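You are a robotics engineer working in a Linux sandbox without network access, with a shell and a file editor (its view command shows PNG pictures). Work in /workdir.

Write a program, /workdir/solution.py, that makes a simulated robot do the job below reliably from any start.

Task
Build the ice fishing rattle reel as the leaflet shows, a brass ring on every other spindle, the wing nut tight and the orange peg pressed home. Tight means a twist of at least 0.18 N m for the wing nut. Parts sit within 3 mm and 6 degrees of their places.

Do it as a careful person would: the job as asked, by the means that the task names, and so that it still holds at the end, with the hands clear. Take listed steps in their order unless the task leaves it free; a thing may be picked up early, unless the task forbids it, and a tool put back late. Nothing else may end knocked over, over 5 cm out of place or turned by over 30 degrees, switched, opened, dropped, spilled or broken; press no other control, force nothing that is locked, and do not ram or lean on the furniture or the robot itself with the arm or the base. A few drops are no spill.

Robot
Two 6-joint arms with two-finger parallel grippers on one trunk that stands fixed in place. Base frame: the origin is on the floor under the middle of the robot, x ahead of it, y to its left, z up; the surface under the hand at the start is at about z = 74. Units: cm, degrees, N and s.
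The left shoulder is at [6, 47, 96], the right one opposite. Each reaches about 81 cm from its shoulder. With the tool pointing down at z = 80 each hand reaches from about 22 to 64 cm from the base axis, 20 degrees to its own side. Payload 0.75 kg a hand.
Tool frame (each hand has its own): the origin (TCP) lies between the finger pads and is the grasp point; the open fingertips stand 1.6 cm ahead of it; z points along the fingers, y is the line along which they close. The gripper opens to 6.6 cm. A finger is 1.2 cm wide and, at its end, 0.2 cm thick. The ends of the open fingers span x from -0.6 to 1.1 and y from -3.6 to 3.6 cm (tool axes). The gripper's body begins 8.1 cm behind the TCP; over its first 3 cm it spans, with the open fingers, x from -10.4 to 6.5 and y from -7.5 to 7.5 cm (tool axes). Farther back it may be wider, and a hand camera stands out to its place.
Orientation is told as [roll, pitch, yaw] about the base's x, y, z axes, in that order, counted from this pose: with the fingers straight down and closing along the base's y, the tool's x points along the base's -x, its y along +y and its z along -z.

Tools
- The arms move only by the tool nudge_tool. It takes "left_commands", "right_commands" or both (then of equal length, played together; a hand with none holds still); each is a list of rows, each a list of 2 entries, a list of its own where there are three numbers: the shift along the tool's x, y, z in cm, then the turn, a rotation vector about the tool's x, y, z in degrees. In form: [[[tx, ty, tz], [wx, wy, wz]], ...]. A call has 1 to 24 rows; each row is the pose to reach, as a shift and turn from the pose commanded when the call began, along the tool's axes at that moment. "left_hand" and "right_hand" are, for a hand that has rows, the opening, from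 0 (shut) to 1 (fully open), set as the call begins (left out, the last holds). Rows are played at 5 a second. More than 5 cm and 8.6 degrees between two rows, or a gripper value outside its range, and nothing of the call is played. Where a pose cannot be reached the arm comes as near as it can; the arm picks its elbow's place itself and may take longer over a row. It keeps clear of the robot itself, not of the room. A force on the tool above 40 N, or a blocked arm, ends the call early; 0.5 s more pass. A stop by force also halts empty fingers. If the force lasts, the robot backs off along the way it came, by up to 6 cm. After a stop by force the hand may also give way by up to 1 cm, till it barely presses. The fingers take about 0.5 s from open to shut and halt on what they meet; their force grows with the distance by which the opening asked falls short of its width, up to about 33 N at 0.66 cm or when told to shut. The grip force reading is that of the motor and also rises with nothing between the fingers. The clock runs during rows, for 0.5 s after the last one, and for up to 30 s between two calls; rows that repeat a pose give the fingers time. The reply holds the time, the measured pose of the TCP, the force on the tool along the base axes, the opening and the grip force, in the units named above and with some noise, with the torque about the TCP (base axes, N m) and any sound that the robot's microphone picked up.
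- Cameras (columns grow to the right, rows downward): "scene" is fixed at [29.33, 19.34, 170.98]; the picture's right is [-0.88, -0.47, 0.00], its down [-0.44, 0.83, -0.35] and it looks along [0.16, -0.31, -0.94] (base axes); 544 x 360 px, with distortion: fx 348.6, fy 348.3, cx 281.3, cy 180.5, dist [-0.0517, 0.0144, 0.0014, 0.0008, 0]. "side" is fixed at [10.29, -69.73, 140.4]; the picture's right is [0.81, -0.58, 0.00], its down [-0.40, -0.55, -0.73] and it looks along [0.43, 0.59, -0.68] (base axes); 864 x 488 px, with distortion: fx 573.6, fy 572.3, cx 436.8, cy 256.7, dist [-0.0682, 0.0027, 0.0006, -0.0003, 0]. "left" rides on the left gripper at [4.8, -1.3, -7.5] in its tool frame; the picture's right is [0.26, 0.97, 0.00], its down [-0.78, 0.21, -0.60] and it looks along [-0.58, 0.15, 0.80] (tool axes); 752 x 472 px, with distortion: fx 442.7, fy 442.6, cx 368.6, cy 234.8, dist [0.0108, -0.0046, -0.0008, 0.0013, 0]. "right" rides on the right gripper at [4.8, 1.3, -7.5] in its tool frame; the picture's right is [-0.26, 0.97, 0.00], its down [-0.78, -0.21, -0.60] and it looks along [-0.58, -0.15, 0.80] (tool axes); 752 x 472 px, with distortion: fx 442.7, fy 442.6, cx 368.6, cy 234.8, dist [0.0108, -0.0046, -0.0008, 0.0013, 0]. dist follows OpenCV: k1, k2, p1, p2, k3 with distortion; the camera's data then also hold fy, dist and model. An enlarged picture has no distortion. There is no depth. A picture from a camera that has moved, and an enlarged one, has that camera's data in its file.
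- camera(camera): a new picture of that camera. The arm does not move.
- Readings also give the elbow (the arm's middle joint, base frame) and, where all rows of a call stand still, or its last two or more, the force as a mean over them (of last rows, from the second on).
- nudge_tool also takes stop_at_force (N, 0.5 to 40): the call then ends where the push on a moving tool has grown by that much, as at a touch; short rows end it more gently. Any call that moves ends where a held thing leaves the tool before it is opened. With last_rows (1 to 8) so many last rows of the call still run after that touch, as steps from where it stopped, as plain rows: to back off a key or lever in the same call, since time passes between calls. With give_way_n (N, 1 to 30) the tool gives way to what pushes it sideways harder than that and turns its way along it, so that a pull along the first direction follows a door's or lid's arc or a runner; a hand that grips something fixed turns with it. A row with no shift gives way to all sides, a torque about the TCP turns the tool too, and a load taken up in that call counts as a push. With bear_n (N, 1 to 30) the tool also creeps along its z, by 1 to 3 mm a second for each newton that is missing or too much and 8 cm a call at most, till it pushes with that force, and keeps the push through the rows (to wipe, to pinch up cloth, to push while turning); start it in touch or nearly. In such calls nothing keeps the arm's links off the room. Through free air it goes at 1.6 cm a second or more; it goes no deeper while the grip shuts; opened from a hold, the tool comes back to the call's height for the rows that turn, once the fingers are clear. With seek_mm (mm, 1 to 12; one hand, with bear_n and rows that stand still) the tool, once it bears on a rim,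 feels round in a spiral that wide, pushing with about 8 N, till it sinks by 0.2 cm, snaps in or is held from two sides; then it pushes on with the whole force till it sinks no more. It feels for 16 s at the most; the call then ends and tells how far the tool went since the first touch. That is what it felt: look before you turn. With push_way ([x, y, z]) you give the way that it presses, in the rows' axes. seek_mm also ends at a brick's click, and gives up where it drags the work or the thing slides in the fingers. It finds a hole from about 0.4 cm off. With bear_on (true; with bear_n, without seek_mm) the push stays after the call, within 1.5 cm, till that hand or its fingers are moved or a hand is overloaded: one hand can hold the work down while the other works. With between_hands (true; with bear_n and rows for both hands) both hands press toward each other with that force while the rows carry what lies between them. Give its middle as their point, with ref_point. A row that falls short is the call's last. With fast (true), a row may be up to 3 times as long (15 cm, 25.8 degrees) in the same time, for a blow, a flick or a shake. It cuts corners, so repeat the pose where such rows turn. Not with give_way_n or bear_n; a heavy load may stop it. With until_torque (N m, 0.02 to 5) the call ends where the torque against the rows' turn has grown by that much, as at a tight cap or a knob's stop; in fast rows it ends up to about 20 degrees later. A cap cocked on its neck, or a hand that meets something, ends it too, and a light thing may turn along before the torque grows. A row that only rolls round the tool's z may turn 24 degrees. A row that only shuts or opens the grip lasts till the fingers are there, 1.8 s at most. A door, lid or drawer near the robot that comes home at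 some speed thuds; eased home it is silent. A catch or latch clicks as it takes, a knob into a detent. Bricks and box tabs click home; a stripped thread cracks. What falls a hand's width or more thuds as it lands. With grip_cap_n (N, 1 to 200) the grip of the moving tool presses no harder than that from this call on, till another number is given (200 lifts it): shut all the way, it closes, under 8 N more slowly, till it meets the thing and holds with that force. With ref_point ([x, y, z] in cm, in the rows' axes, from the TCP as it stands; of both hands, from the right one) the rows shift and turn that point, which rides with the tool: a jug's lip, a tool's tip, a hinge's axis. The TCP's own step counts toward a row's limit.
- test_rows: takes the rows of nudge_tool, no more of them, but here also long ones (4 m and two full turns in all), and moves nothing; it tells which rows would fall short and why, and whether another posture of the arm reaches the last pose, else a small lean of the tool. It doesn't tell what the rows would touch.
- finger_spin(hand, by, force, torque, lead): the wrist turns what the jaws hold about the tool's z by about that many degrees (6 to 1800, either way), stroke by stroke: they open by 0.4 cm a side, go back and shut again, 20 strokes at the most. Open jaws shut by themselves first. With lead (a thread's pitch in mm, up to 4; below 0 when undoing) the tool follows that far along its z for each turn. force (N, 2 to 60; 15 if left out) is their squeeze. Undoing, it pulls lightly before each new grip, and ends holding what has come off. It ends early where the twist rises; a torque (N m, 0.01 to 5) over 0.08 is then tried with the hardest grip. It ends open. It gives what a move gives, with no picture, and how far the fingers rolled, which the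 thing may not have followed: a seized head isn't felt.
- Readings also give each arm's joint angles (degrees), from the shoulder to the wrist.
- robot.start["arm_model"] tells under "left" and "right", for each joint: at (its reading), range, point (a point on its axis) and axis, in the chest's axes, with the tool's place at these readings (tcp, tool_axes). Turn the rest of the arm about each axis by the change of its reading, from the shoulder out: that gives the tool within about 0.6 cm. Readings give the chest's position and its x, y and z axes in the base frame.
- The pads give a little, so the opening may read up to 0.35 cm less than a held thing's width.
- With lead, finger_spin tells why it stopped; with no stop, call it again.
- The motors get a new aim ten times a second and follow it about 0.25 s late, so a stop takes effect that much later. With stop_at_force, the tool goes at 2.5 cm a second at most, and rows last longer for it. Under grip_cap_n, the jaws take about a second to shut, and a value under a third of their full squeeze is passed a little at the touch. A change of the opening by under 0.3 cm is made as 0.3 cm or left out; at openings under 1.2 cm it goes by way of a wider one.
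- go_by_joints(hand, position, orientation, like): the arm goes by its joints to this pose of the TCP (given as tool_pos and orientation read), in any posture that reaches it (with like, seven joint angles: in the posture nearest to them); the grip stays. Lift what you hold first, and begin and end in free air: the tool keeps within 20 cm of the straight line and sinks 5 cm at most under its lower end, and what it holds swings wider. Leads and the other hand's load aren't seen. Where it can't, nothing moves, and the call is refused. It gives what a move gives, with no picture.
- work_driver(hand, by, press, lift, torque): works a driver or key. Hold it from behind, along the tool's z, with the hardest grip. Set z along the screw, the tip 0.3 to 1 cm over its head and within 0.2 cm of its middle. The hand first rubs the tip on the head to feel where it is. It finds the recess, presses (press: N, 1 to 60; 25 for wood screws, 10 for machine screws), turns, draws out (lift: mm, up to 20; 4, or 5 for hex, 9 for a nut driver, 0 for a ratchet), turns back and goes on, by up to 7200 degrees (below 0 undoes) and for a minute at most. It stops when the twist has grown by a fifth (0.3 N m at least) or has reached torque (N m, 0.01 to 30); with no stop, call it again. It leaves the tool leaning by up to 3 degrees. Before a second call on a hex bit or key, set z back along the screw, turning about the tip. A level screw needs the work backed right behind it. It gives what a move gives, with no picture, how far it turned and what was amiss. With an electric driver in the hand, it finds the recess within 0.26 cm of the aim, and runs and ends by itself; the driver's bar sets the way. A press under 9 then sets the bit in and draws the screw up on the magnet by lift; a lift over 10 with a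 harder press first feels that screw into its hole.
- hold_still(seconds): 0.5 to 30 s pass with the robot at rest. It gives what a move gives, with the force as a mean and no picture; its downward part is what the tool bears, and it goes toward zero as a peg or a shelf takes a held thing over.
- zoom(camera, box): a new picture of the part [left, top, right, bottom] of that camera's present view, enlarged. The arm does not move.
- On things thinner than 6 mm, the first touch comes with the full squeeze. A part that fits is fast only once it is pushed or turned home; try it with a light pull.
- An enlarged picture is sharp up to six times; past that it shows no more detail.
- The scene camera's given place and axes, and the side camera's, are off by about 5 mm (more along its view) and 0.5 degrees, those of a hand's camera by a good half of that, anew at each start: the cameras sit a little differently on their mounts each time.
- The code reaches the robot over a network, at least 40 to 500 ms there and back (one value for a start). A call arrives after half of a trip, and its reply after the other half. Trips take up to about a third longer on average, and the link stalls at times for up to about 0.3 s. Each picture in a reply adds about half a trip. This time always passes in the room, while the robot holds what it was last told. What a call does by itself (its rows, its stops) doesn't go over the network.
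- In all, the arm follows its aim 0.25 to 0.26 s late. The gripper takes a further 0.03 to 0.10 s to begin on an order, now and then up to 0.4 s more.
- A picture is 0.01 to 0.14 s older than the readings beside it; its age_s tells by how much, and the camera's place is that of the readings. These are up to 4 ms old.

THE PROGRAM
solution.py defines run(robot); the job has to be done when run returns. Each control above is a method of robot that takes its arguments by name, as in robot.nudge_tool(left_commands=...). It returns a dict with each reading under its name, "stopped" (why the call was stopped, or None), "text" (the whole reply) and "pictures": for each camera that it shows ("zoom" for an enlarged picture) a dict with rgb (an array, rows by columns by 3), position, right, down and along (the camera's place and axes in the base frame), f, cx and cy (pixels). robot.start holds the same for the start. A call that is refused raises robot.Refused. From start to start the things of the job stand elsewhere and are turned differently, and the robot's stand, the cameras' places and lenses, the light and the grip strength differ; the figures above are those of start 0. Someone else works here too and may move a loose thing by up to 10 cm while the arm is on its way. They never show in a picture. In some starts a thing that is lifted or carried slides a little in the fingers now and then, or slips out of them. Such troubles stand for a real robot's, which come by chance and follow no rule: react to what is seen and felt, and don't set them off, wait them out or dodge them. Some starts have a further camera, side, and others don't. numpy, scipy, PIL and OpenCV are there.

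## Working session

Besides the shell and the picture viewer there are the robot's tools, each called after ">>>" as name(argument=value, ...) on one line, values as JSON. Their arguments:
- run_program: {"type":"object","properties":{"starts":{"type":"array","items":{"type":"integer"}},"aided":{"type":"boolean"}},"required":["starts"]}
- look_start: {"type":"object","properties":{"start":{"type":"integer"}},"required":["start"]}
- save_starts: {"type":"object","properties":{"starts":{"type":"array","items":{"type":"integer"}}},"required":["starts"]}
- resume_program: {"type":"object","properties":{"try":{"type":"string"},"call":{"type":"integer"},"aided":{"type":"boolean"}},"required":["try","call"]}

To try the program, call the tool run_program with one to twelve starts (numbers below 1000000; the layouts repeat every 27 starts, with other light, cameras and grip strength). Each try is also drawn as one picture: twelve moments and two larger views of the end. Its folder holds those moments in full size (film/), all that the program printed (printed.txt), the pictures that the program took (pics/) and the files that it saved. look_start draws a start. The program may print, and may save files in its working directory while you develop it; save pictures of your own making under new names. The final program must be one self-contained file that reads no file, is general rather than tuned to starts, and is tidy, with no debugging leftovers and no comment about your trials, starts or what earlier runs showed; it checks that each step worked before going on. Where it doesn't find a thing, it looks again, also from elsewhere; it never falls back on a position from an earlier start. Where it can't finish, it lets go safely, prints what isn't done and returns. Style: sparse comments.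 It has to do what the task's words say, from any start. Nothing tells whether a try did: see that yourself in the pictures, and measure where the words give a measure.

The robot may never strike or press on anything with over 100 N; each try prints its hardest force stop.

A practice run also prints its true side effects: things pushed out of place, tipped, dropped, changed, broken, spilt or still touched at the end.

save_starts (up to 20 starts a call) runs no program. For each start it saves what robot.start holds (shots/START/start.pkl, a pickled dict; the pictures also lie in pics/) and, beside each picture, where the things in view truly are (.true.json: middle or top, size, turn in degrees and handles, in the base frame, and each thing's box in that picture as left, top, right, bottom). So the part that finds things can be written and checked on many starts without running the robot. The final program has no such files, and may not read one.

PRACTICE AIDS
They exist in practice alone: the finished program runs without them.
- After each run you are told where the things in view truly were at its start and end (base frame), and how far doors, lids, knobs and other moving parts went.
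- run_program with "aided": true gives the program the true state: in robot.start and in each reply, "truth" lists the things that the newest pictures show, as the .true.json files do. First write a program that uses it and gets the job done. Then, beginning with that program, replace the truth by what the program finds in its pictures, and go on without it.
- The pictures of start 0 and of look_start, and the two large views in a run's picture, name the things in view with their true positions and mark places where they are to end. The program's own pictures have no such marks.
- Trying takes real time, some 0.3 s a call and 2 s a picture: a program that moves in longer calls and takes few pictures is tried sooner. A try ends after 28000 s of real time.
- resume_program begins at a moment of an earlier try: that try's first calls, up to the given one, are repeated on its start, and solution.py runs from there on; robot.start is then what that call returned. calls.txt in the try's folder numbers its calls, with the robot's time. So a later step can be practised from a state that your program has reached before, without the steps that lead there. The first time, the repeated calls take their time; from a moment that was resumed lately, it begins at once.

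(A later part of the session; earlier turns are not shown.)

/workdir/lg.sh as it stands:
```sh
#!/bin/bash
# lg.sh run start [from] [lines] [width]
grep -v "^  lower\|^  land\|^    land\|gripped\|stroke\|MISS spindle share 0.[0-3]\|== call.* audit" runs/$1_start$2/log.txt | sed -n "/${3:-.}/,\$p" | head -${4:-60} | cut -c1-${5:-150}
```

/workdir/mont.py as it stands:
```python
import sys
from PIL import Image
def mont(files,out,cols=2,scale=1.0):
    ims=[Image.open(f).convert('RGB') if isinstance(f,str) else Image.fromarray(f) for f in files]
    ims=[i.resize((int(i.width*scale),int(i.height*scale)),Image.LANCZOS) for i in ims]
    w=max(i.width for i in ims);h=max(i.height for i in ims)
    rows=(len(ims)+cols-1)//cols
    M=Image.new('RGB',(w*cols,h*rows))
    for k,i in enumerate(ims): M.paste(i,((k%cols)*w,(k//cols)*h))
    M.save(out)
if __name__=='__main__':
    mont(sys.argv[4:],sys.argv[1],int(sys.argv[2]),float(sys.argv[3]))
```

View /workdir/v/a.jpg

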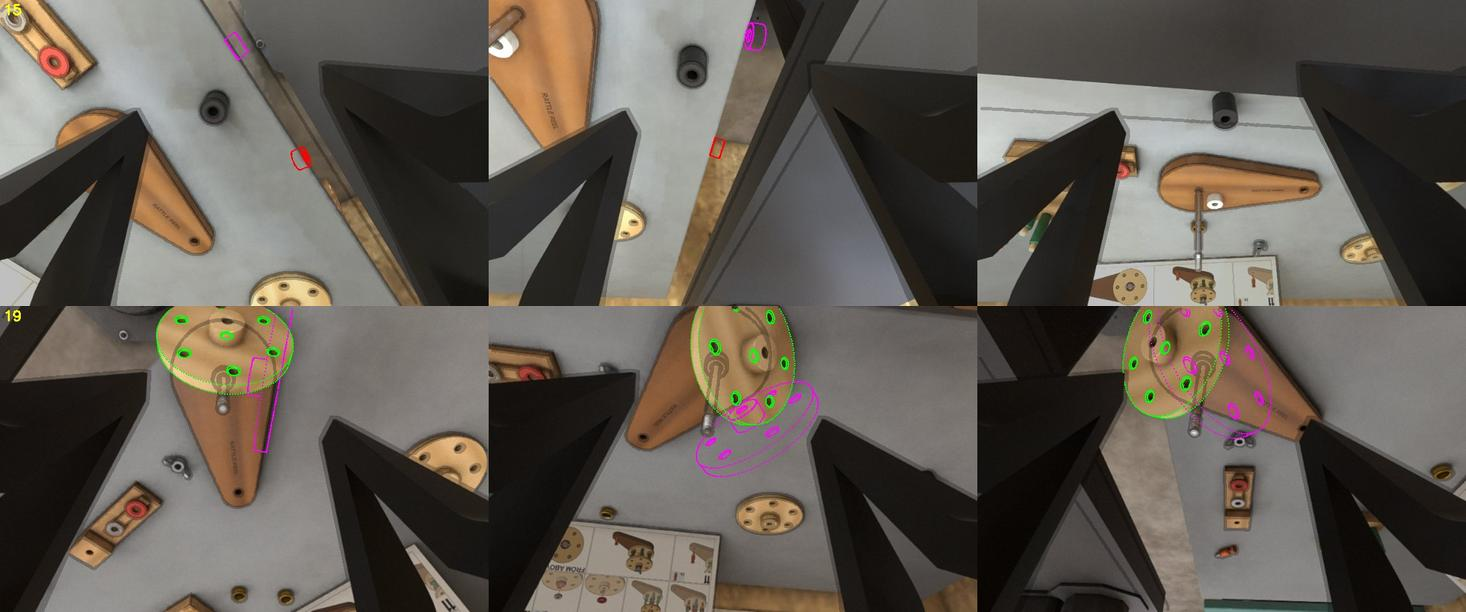

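```bash
cd /workdir && ./lg.sh 049 403 "mount spacer" 34 150; python mont.py v/a.jpg 1 .65 $(ls runs/049_start403/hunt*.jpg | tail -n +2 | head -2)
```

```text
== call 37 t 107 pic 10 mount spacer
MOUNT spacer (33,13) r tilt 35 w 2.2+1.4 hc 0.2 drop 1 cost 1.3
DROP spacer at [1.33 2.59] [40.81 -4.57 89.25]
   t 128.2 heard: thud 
the spacer was dropped at [1.33 2.59]; looking again
== call 46 t 130 pic 11 survey
STOCK lost: ['spacer']
  [15] nothing spacer 0.49 [21.17  4.31 75.86] 78 0.46 [20.59 -8.95 74.47] 82
  [16] MISS spacer share 0.25 odd 0.2
  [17] MISS spacer share 0.27 odd 0.9
  [18] MISS spacer share 0.30 odd 4.2
  [19] FOUND lean 1 spacer 0.78 [41.09 -4.77 76.64] 1
== call 68 t 188 pic 19 clear
SHIFT spacer (41,-5) l tilt 28 w 2.2+1.4 hc 0.1 drop 0 cost 2.3 to [28.45 12.  ] standing
== call 80 t 221 pic 21 mount spacer
MOUNT spacer (28,12) l tilt 35 w 2.2+1.4 hc 0.2 drop 1 cost 1.4
  doubt spacer 0.089 [np.True_]
  enter spacer 0 0.78
    feel [0.36 0.78 0.16]
  seated spacer [-0.01  0.03  0.04] 0.5
== call 98 t 262 pic 24 mount disc
MOUNT disc (35,26) l tilt 28 w 3.0+1.4 hc 0.1 drop 0.6 cost 1.0
DROP disc at [0.45 1.61] [39.1  -5.14 89.03]
the disc was dropped at [0.45 1.61]; looking again
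== call 109 t 291 pic 25 survey
STOCK lost: ['disc']
  [27] MISS reel arm share 0.50 odd 1.4
  [27] seen reel arm share 0.55 odd 0.4 [-0.   -0.05  0.05] [-0.04  0.02  0.02]
  [29] FOUND lean 170 disc 0.77 [43.51  5.65 75.67] 170 0.33 [39.47  5.17 75.87] 172
== call 125 t 324 pic 29 clear
the fallen disc cannot be reached; looking again
== call 125 t 324 pic 29 survey
STOCK lost: []
== call 137 t 372 pic 30 clear
```

View /workdir/v/a.jpg

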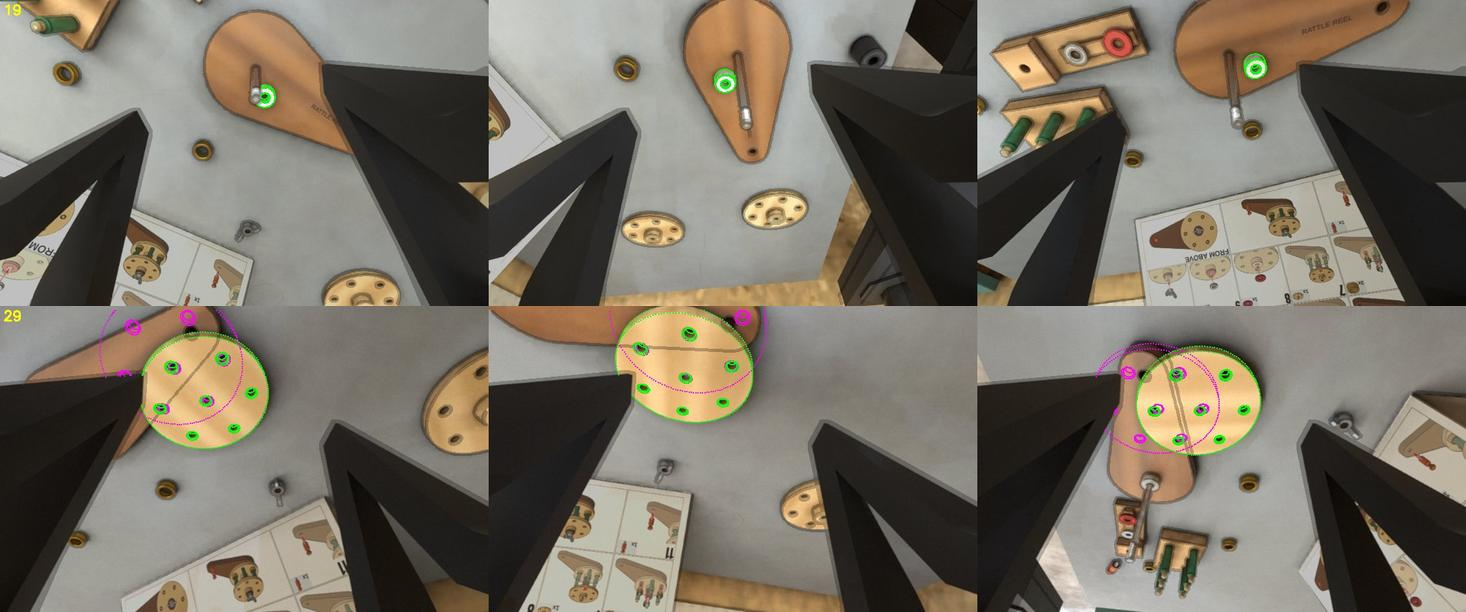

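```bash
cd /workdir; ./lg.sh 049 401 "mount collar" 44 140 | grep -v "seen\|MISS reel\|MISS spindle\|MISS ring"; echo; ./lg.sh 049 400 "mount wing" 50 140 | grep -v "seen\|MISS reel\|MISS spindle\|MISS ring"; python mont.py v/a.jpg 1 .65 $(ls runs/049_start401/hunt*.jpg | head -2) $(ls runs/049_start400/hunt*.jpg | head -3| tail -2)
```

```text
== call 353 t 832 pic 69 mount collar
MOUNT collar (29,-7) l tilt 10 w 2.2+1.4 hc 0.0 drop 0.7 cost 3.2
DROP collar at [-0.38  5.57] [40.15 12.11 89.12]
the collar was dropped at [-0.38  5.57]; looking again
== call 361 t 850 pic 70 survey
STOCK lost: []
== call 372 t 856 pic 70 mount collar
MOUNT collar (21,-2) r tilt 28 w 2.2+1.4 hc 0.1 drop 0.7 cost 1.7
  [71] MISS collar share 0.15 odd 3.6
  [71] MISS collar share 0.14 odd 2.2
  [72] MISS collar share 0.12 odd 5.1
  [72] MISS collar share 0.08 odd 9.8
the collar is not where it was; looking again
== call 379 t 881 pic 72 survey
  [-] MISS collar share 0.57 odd 0.0
STOCK lost: []
  [73] MISS collar share 0.11 odd 8.2
  [73] MISS collar share 0.05 odd 8.0
  [74] MISS collar share 0.17 odd 2.0
  [74] MISS collar share 0.16 odd 7.8
  [75] MISS collar share 0.40 odd 0.6
  [77] MISS collar share 0.47 odd 7.2
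  [78] nothing collar 0.47 [20.49 -6.46 74.33] 85 0.46 [20.47 -4.78 74.43] 84
  [79] MISS collar share 0.21 odd 1.1
  [80] MISS collar share 0.18 odd 0.1
  [81] MISS collar share 0.37 odd 2.7
  [82] FOUND lean 63 collar 0.74 [38.74  0.4  77.58] 63 0.62 [36.7   0.3  75.44] 47
== call 411 t 958 pic 82 clear
the fallen collar cannot be reached; looking again
== call 411 t 958 pic 82 survey
  [-] MISS collar share 0.00 odd 0.0
STOCK lost: []
== call 422 t 974 pic 82 mount collar
MOUNT collar (21,-2) l tilt 28 w 2.2+1.4 hc 0.1 drop 0.7 cost 1.8
  [83] MISS collar share 0.11 odd 8.6
  [83] MISS collar share 0.18 odd 3.7
  [84] MISS collar share 0.10 odd 11.2
  [84] MISS collar share 0.04 odd 8.3

== call 291 t 645 pic 58 mount wing nut
MOUNT wing nut (46,9) l tilt 28 w 1.7+1.4 hc 1.6 drop 0 cost 2.1
  [59] MISS wing nut share 0.68 odd 0.8
DROP wing nut at [0.22 0.04] [40.79 -6.23 89.17]
the wing nut was dropped at [0.22 0.04]; looking again
== call 300 t 667 pic 59 survey
STOCK lost: []
== call 311 t 674 pic 59 mount wing nut
SHIFT wing nut (26,11) l tilt -113 w 3.9+1.4 hc 2.0 drop 0 cost 2.6 to [35.82 18.  ] lying
  [60] MISS wing nut share 0.41 odd 3.0
  [60] MISS wing nut share 0.12 odd 4.5
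  [61] MISS wing nut share 0.26 (0.41 0/65) odd 0.9
  [61] MISS wing nut share 0.26 (0.32 0/64) odd 6.7
the wing nut is not where it was; looking again
== call 316 t 718 pic 61 survey
STOCK lost: []
  [62] MISS wing nut share 0.32 odd 11.3
  [62] MISS wing nut share 0.09 odd 2.2
  [63] MISS wing nut share 0.11 odd 2.6
  [63] MISS wing nut share 0.10 odd 2.0
  [67] nothing wing nut 0.47 [35.74 -0.42 79.15] 122 0.40 [25.02 15.9  75.08] 81
  [71] FOUND lying lean 45 wing nut 0.70 [38.53 -1.52 76.68] 55
== call 345 t 793 pic 71 clear
the fallen wing nut cannot be reached; looking again
== call 345 t 793 pic 71 survey
  [-] MISS wing nut share 0.49 odd 7.9
STOCK lost: []
== call 357 t 832 pic 71 mount wing nut
SHIFT wing nut (26,11) l tilt -113 w 3.9+1.4 hc 2.0 drop 0 cost 3.8 to [35.82 18.  ] lying
  [72] MISS wing nut share 0.41 odd 3.7
  [72] MISS wing nut share 0.24 odd 2.5
  [73] MISS wing nut share 0.26 (0.40 0/63) odd 1.4
  [73] MISS wing nut share 0.26 (0.40 0/64) odd 2.8
the wing nut is not where it was; looking again
== call 362 t 875 pic 73 survey
  [-] MISS wing nut share 0.57 odd 0.0
STOCK lost: ['wing nut']
  [74] MISS wing nut share 0.34 odd 13.7
  [74] MISS wing nut share 0.13 odd 4.7
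  [75] MISS wing nut share 0.15 odd 3.1
  [75] MISS wing nut share 0.12 odd 4.8
  [79] nothing wing nut 0.40 [19.07 11.95 74.35] 82 0.39 [24.94 16.02 74.91] 80
```

View /workdir/v/a.jpg

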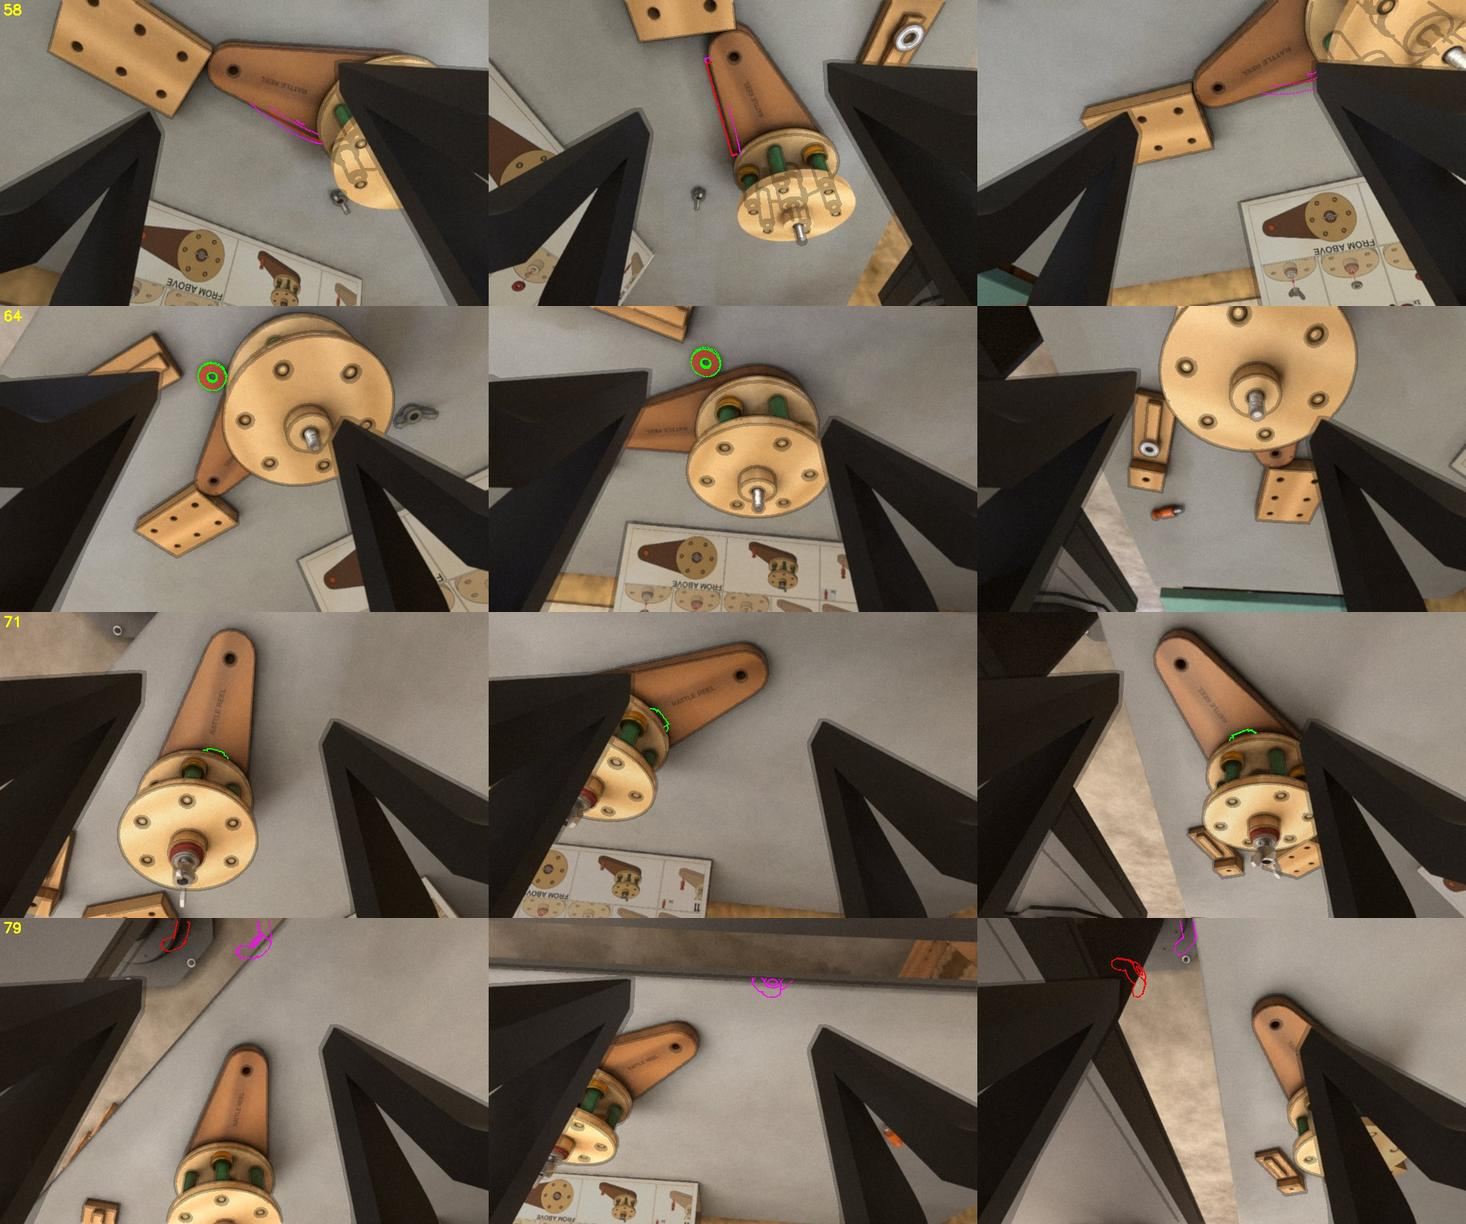

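```bash
cd /workdir; ls; wc -l src/*.py; cat mk.sh; cat exp_full.py; cat exp_drop.py; cat dev.py
```

```text
__pycache__
a1.py
a2.py
c1.py
c2.py
c3.py
d1.py
d2.py
d3.py
d4.py
dev.py
e1.py
e2.py
e3.py
e4.py
e5.py
e6.py
ed.py
exp.py
exp_1to9.py
exp_drop.py
exp_e.py
exp_full.py
exp_id.py
exp_nut.py
exp_nut2.py
exp_p.py
exp_slip.py
exp_tmp.py
lay.py
lg.sh
lib.py
m1.py
m2.py
m3.py
m4.py
m5.py
m6.py
m7.py
mfit.py
mk.sh
mkover.py
mont.py
over
p1.py
p2.py
p3.py
p4.py
pics
plot.py
redo.py
runs
s1.py
s2.py
shots
showlog.py
showmoves.py
sim.py
slides.py
solution.py
src
src_ctx4
src_ctx6
src_ctx8
start0
t0.py
t1.py
t2.py
t3.py
t4.py
t5.py
t6.py
t7.py
t8.py
v
   123 src/10_geom.py
   155 src/20_models.py
    79 src/25_parts.py
   134 src/30_vision.py
   177 src/35_filter.py
   217 src/40_arm.py
    90 src/50_bench.py
   192 src/55_survey.py
   263 src/60_plan.py
   289 src/70_moves.py
   152 src/75_hunt.py
   486 src/80_job.py
    13 src/90_run.py
    93 src/kin0.py
   105 src/vis0.py
  2568 total
#!/bin/bash
cd /workdir; cat src/[0-9]*.py dev.py ${1:-exp.py} > solution.py; python -m py_compile solution.py && echo ok
final_run = run
def run(robot):
    import traceback
    log = open('log.txt', 'w'); out = sys.stdout; brief = []
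    class Tee:
        def write(s, x): log.write(x); log.flush(); brief.append(x)
        def flush(s): pass
    sys.stdout = Tee(); robot = Counting(robot)
    try:
        RESUME(robot) if 'RESUME' in globals() else final_run(robot)
    except Exception:
        print('CRASH', traceback.format_exc()[-900:])
    finally:
        sys.stdout = out
    pickle.dump({k: LOG[k] for k in ('move', 'seen')}, open('LOG.pkl', 'wb'))
    text = ''.join(brief); lines = text.split('\n')
    keep = [l for l in lines if any(w in l for w in ('looking again', 'Stopped', 'built', 'thud', 'crack', 'tight', 'TRUE'))]
    print('\n'.join(l[:LOG.get("wide",150)] for l in keep[-LOG.get('keep',8):]), text[text.index('CRASH'):] if 'CRASH' in text else '', f't {LOG.get("t", 0):.0f} calls {robot.n} pics {LOG["n"]}')
P_DROP = {'default': .3, 'spindle': .12, 'ring': .2}
plain_hover, plain_lineup, plain_travel = Worker.hover, Worker.line_up, Worker.travel
DROP = {'rng': None, 'done': set()}
def fall(arm, where):
    part = arm.load
    print(f'DROP {part.name} {where}', part.place())
    arm.load = None
    arm.grip(min(arm.width + 1.2, 6.6)); arm.grip(0)
    part.lose()
    raise Trouble(f'the {part.name} was dropped {where}')
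def hover(self, arm, seat, entry, marks, twice=False):
    rng = DROP['rng'] = DROP['rng'] or np.random.default_rng(int(abs(arm.first.T[0, 3]) * 1e5))
    part = arm.load
    if part.slots[0] not in DROP['done']:
        DROP['done'].add(part.slots[0])
        if rng.random() < P_DROP.get(part.name, P_DROP['default']):
            r = rng.choice([.15, 1., 4.], p=[.45, .25, .3])
            d = np.r_[rng.normal(size=2) * r, 0]
            T = shifted(seat.at() @ at_height(entry + 2.2) @ inv(part.local()), d)
            if r > .5: T = aloft(T, arm.hang(T))
            if strain(arm, T) < np.inf:
                self.travel(arm, T)
                fall(arm, f'at {d[:2]}')
    return plain_hover(self, arm, seat, entry, marks, twice)
Worker.hover = hover
LOG['keep']=14
# ---- dev hooks
import pickle, time, os, sys, json, glob
np.set_printoptions(precision=2, suppress=True, linewidth=200)
LOG = {'move': [], 'seen': [], 'n': 0, 'verbose': 1.2, 'save': 1}
def draw(pic, shape, T, im=None, cover=None, col=(0, 255, 255)):
    im = pic.rgb.copy() if im is None else im
    P, D = pic.outline(shape, T, cover or Group())
    for u, v in np.round(pic.pixel(apply(T, P))).astype(int): im[v:v + 2, u:u + 2] = col
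    return im
def TRACE(kind, *a, **k):
    if kind == 'move':
        arm, q0, path, aim, way, free, stopped = a
        LOG['move'].append(dict(side=arm.side, t=arm.reply['t'], q0=q0, goal=path[-1], n=len(path), aim=aim, way=way, free=free, q=arm.q, trim=arm.trim.copy()))
        if LOG['verbose'] > 1.5: print('   move', arm.side, arm.reply['t'], len(path), 'short', (path[-1] - arm.q) / DEG, 'miss', apply(arm.at(path[-1]), FINGERTIP) - apply(arm.at(), FINGERTIP))
    elif kind == 'sight':
        thing, pic, camera, cover, ok, found, shape = a
        cands = LOG.get('cands', [])
        share, odd, miss, parts = next((c[1:] for c in cands if found and c[0] is found[1]), (0, 0, np.zeros(6), (0, 0, 0)))
        T = found[1] if ok else inv(camera.at()) @ thing.at()
        arm = camera.parent if isinstance(camera.parent, Arm) else getattr(camera.parent, 'parent', None) if isinstance(camera, Frame) else None
        hand = isinstance(arm, Arm)
        if hand and not hasattr(pic, 'n'):
            LOG['n'] += 1; pic.n = LOG['n']; pic.im = pic.rgb.copy()
        if not ok or share < .65 or odd > 12: LOG['odd'] = True
        if LOG['verbose'] and thing.name != 'fingers' and (not ok or share < .62 or odd > 15 or LOG['verbose'] > 1.2): print(f'  [{getattr(pic, "n", "-")}] {"seen" if ok else "MISS"} {thing.name} share {share:.2f}' + (f' ({parts[0]:.2f} {parts[1]}/{parts[2]})' if parts and parts[0] > share else '') + f' odd {odd:.1f}', *([miss[:3], miss[3:] / DEG] if ok else []))
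        if LOG['save'] and hand:
            draw(pic, shape, T, pic.im, cover, (0, 255, 255) if ok else (255, 0, 0))
            cv2.putText(pic.im, str(pic.n), (5, 22), 0, .7, (255, 255, 0), 2)
            cv2.imwrite(f'{LOG.get("dir", ".")}/see{pic.n:03d}.jpg', pic.im[..., ::-1], [cv2.IMWRITE_JPEG_QUALITY, 85])
        if ok and hand:
            LOG['seen'].append(dict(n=pic.n, side=arm.side, q=arm.q, name=thing.name, slot=thing.slots[0], T=T, info=found[2], held=thing.parent is arm, mount=arm.mount, miss=miss, share=share, odd=odd, parts=parts))
    elif kind == 'share': LOG['share'] = a
    elif kind == 'cand':
        LOG['cands'] = LOG.get('cands', [])[-12:] + [(a[2], a[4], a[5], a[6], LOG.get('share'))]
        if LOG['verbose'] > 2: print('     cand', a[0].name, a[4:], a[2][:3, 3])
    elif kind == 'planned':
        t, p = a
        LOG['plan'] = f'{t.name} ({t.place()[0]:.0f},{t.place()[1]:.0f}) ' + (f'{p.arm.side[0]} tilt {np.arccos(-p.hold.T[2, 2]) / DEG * np.sign(-p.hold.T[2, 0] or 1):.0f} w {p.hold.width:.1f}+{p.hold.room} hc {p.hold.cost:.1f} drop {p.drop} cost {p.cost:.1f}' if p.arm else 'NONE')
        if LOG['verbose'] > 1.3: print('PLAN', LOG['plan'])
    elif kind == 'check':
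        if LOG['save']:
            b = a[0]; n = b.robot.n
            open(f'ck_{n}.pkl', 'wb').write(freeze((n, LOG['n'], b)))
            print(f'== call {n} t {LOG.get("t", 0):.0f} pic {LOG["n"]}', a[1].__name__, *[s.name for s in b.open_slots()[:a[1].__name__ == 'mount']])
    elif kind == 'crash':
        import traceback
        if not isinstance(a[0], Trouble): print('CRASH', traceback.format_exc()[-900:])
    elif kind == 'views':
        b = a[0]; LOG['leads'] = []
        if LOG['save']:
            firsts = [m.first for m in b.arms]
            for m in b.arms: m.first = None
            open(f'views{LOG["n"] + 1:03d}.pkl', 'wb').write(freeze(a))
            for m, f in zip(b.arms, firsts): m.first = f
    elif kind == 'lead':
        LOG['leads'] = LOG.get('leads', []) + [a[1:]]
        if LOG['verbose'] > 1.2: print('      lead %.2f' % a[1], apply(a[2], a[0].shape.skin.mean(0)), round(lean(a[2]) / DEG))
    elif kind == 'deduced':
        views, part = a; found = sorted(LOG.pop('leads', []), key=lambda l: -l[0])
        mid = lambda T: apply(T, part.shape.skin.mean(0))
        found = found[:1] + [l for l in found if np.linalg.norm(mid(l[1]) - mid(found[0][1])) > 1.5][:1]
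        LOG['n'] += 1
        print(f'  [{LOG["n"]}]', 'nothing' if part.lost() else 'FOUND' + ' lying' * bool(part.lying()) + ' lean %.0f' % (lean(part.at() @ inv(part.lie)) / DEG), part.name, *[f'{s:.2f} {mid(T)} {lean(T) / DEG:.0f}' for s, T in found])
        if LOG['save']:
            ims = []
            for pic, camera, cover, mask in views:
                im = pic.rgb.copy(); im[mask > 0] = im[mask > 0] * .75
                for (s, T), col in list(zip(found, [(255, 0, 0) if part.lost() else (0, 255, 0), (255, 0, 255)]))[::-1]: draw(pic, part.shape, inv(camera) @ T, im, cover, col)
                ims.append(im)
            im = np.hstack(ims); cv2.putText(im, str(LOG['n']), (5, 22), 0, .7, (255, 255, 0), 2)
            cv2.imwrite(f'{LOG.get("dir", ".")}/hunt{LOG["n"]:03d}.jpg', im[..., ::-1], [cv2.IMWRITE_JPEG_QUALITY, 85])
    elif kind == 'keep': LOG['kept'] = LOG['plan']
    elif kind == 'kept': LOG['plan'] = LOG.pop('kept', None)
    elif kind == 'reply':
        r = a[0].reply; heard = [l.strip() for l in r['text'].split('\n') if 'heard' in l or 'short' in l]
        LOG['t'] = r['t']
        if heard or (r['stopped'] and 'torque grew' not in r['stopped']): print('   t', r['t'], *heard, (r['stopped'] or '')[:110])
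    elif kind == 'stock':
        LOG['stock'] = LOG.get('stock', 0) + 1
        if LOG['save']:
            draw_all(*a, f'over{LOG["stock"]}.jpg'); v = a[1]
            pickle.dump(dict(png=cv2.imencode('.png', v.rgb)[1], T=v.T, f=v.f, centre=v.centre), open(f'over{LOG["stock"]}.pkl', 'wb'))
        print('STOCK lost:', [t.name for t in a[0].things if t.lost()])
    elif kind == 'note' and LOG['verbose'] >= k.get('level', 0):
        print(*a)
def truth(n):
    names = {}
    for f in glob.glob(f'/workdir/shots/{n}/pics/*.true.json'):
        for t in json.load(open(f))['things']: names[(t['name'], tuple(t['centre']))] = t
    return list(names.values())
def draw_all(b, pic, cam, name):
    im = pic.rgb.copy(); back = inv(cam.at())
    for t in b.things:
        if not t.lost():
            P, D = pic.outline(t.shape, back @ t.at(), Group())
            for u, v in np.round(pic.pixel(apply(back @ t.at(), P))).astype(int): im[v, u] = (0, 255, 255)
            if t.parent is None: cv2.putText(im, t.name, tuple((pic.pixel(apply(back, t.place())) + 12).astype(int).tolist()), 0, .7, (255, 255, 0), 2)
    for u, v in np.round(pic.pixel(apply(back @ b.leaflet.at(), LEAFLET.points))).astype(int):
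        if u >= 0 and v >= 0: im[v:v + 3, u:u + 3] = (255, 0, 255)
    if name: cv2.imwrite(name, im[..., ::-1])
    return im
class Counting:
    def __init__(s, robot, n=0): s.r, s.start, s.Refused, s.n = robot, robot.start, robot.Refused, n
    def __getattr__(s, name):
        f = getattr(s.r, name)
        def g(**k):
            s.n += 1
            return f(**k)
        return g
import io
def freeze(obj):
    class P(pickle.Pickler):
        def persistent_id(s, o):
            if isinstance(o, (Counting, Fake)): return ('robot', 0)
            if isinstance(o, type) and globals().get(o.__name__) is o: return ('g', o.__name__)
            if isinstance(o, Kind) and o.name in KINDS: return ('kind', o.name)
            if isinstance(o, Picture): return ('pic', cv2.imencode('.png', o.rgb)[1].tobytes(), o.f, o.centre, o.dist, o.T)
            if isinstance(o, (Lathe, Block, Group)):
                for k, v in globals().items():
                    if v is o: return ('g', k)
    f = io.BytesIO(); P(f).dump(obj)
    return f.getvalue()
class Fake:
    def __init__(s, start=None): s.start = start
def thaw(data, robot=None):
    class U(pickle.Unpickler):
        def persistent_load(s, p):
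            if p[0] == 'pic':
                T = p[5]
                return Picture(dict(rgb=cv2.imdecode(np.frombuffer(p[1], 'u1'), 1), f=p[2][0], fy=p[2][1], cx=p[3][0], cy=p[3][1], dist=p[4], position=T[:3, 3], right=T[:3, 0], down=T[:3, 1], along=T[:3, 2]))
            return (robot or Fake()) if p[0] == 'robot' else globals()[p[1]] if p[0] == 'g' else KINDS[p[1]]
    obj = U(io.BytesIO(data)).load()
    for b in obj:
        for a in getattr(b, 'arms', []) if isinstance(b, Bench) else []: a.pair = b.arms
    return obj
def checkpoint(obj, robot, name):
    open(f'ck_{name}.pkl', 'wb').write(freeze((robot.n, LOG['n'], obj)))
    print('CK', name, robot.n)
def restore(path, robot):
    robot.n, LOG['n'], obj = thaw(open(path, 'rb').read(), robot)
    return obj
plain_read = Bench.read
def read_and_keep(self, picture, camera, things):
    firsts = [a.first for a in self.arms]; replies = [a.reply for a in self.arms]
    for a in self.arms: a.first = None; a.reply = {k: v for k, v in a.reply.items() if k != 'pictures'}
    data = freeze((self, picture, camera, things)) if LOG['save'] else None
    for a, f, r in zip(self.arms, firsts, replies): a.first, a.reply = f, r
    LOG['odd'] = False
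    out = plain_read(self, picture, camera, things)
    if data and (LOG['odd'] or LOG['save'] > 1): open(f'pre{picture.n:03d}.pkl', 'wb').write(data)
    return out
Bench.read = read_and_keep
```

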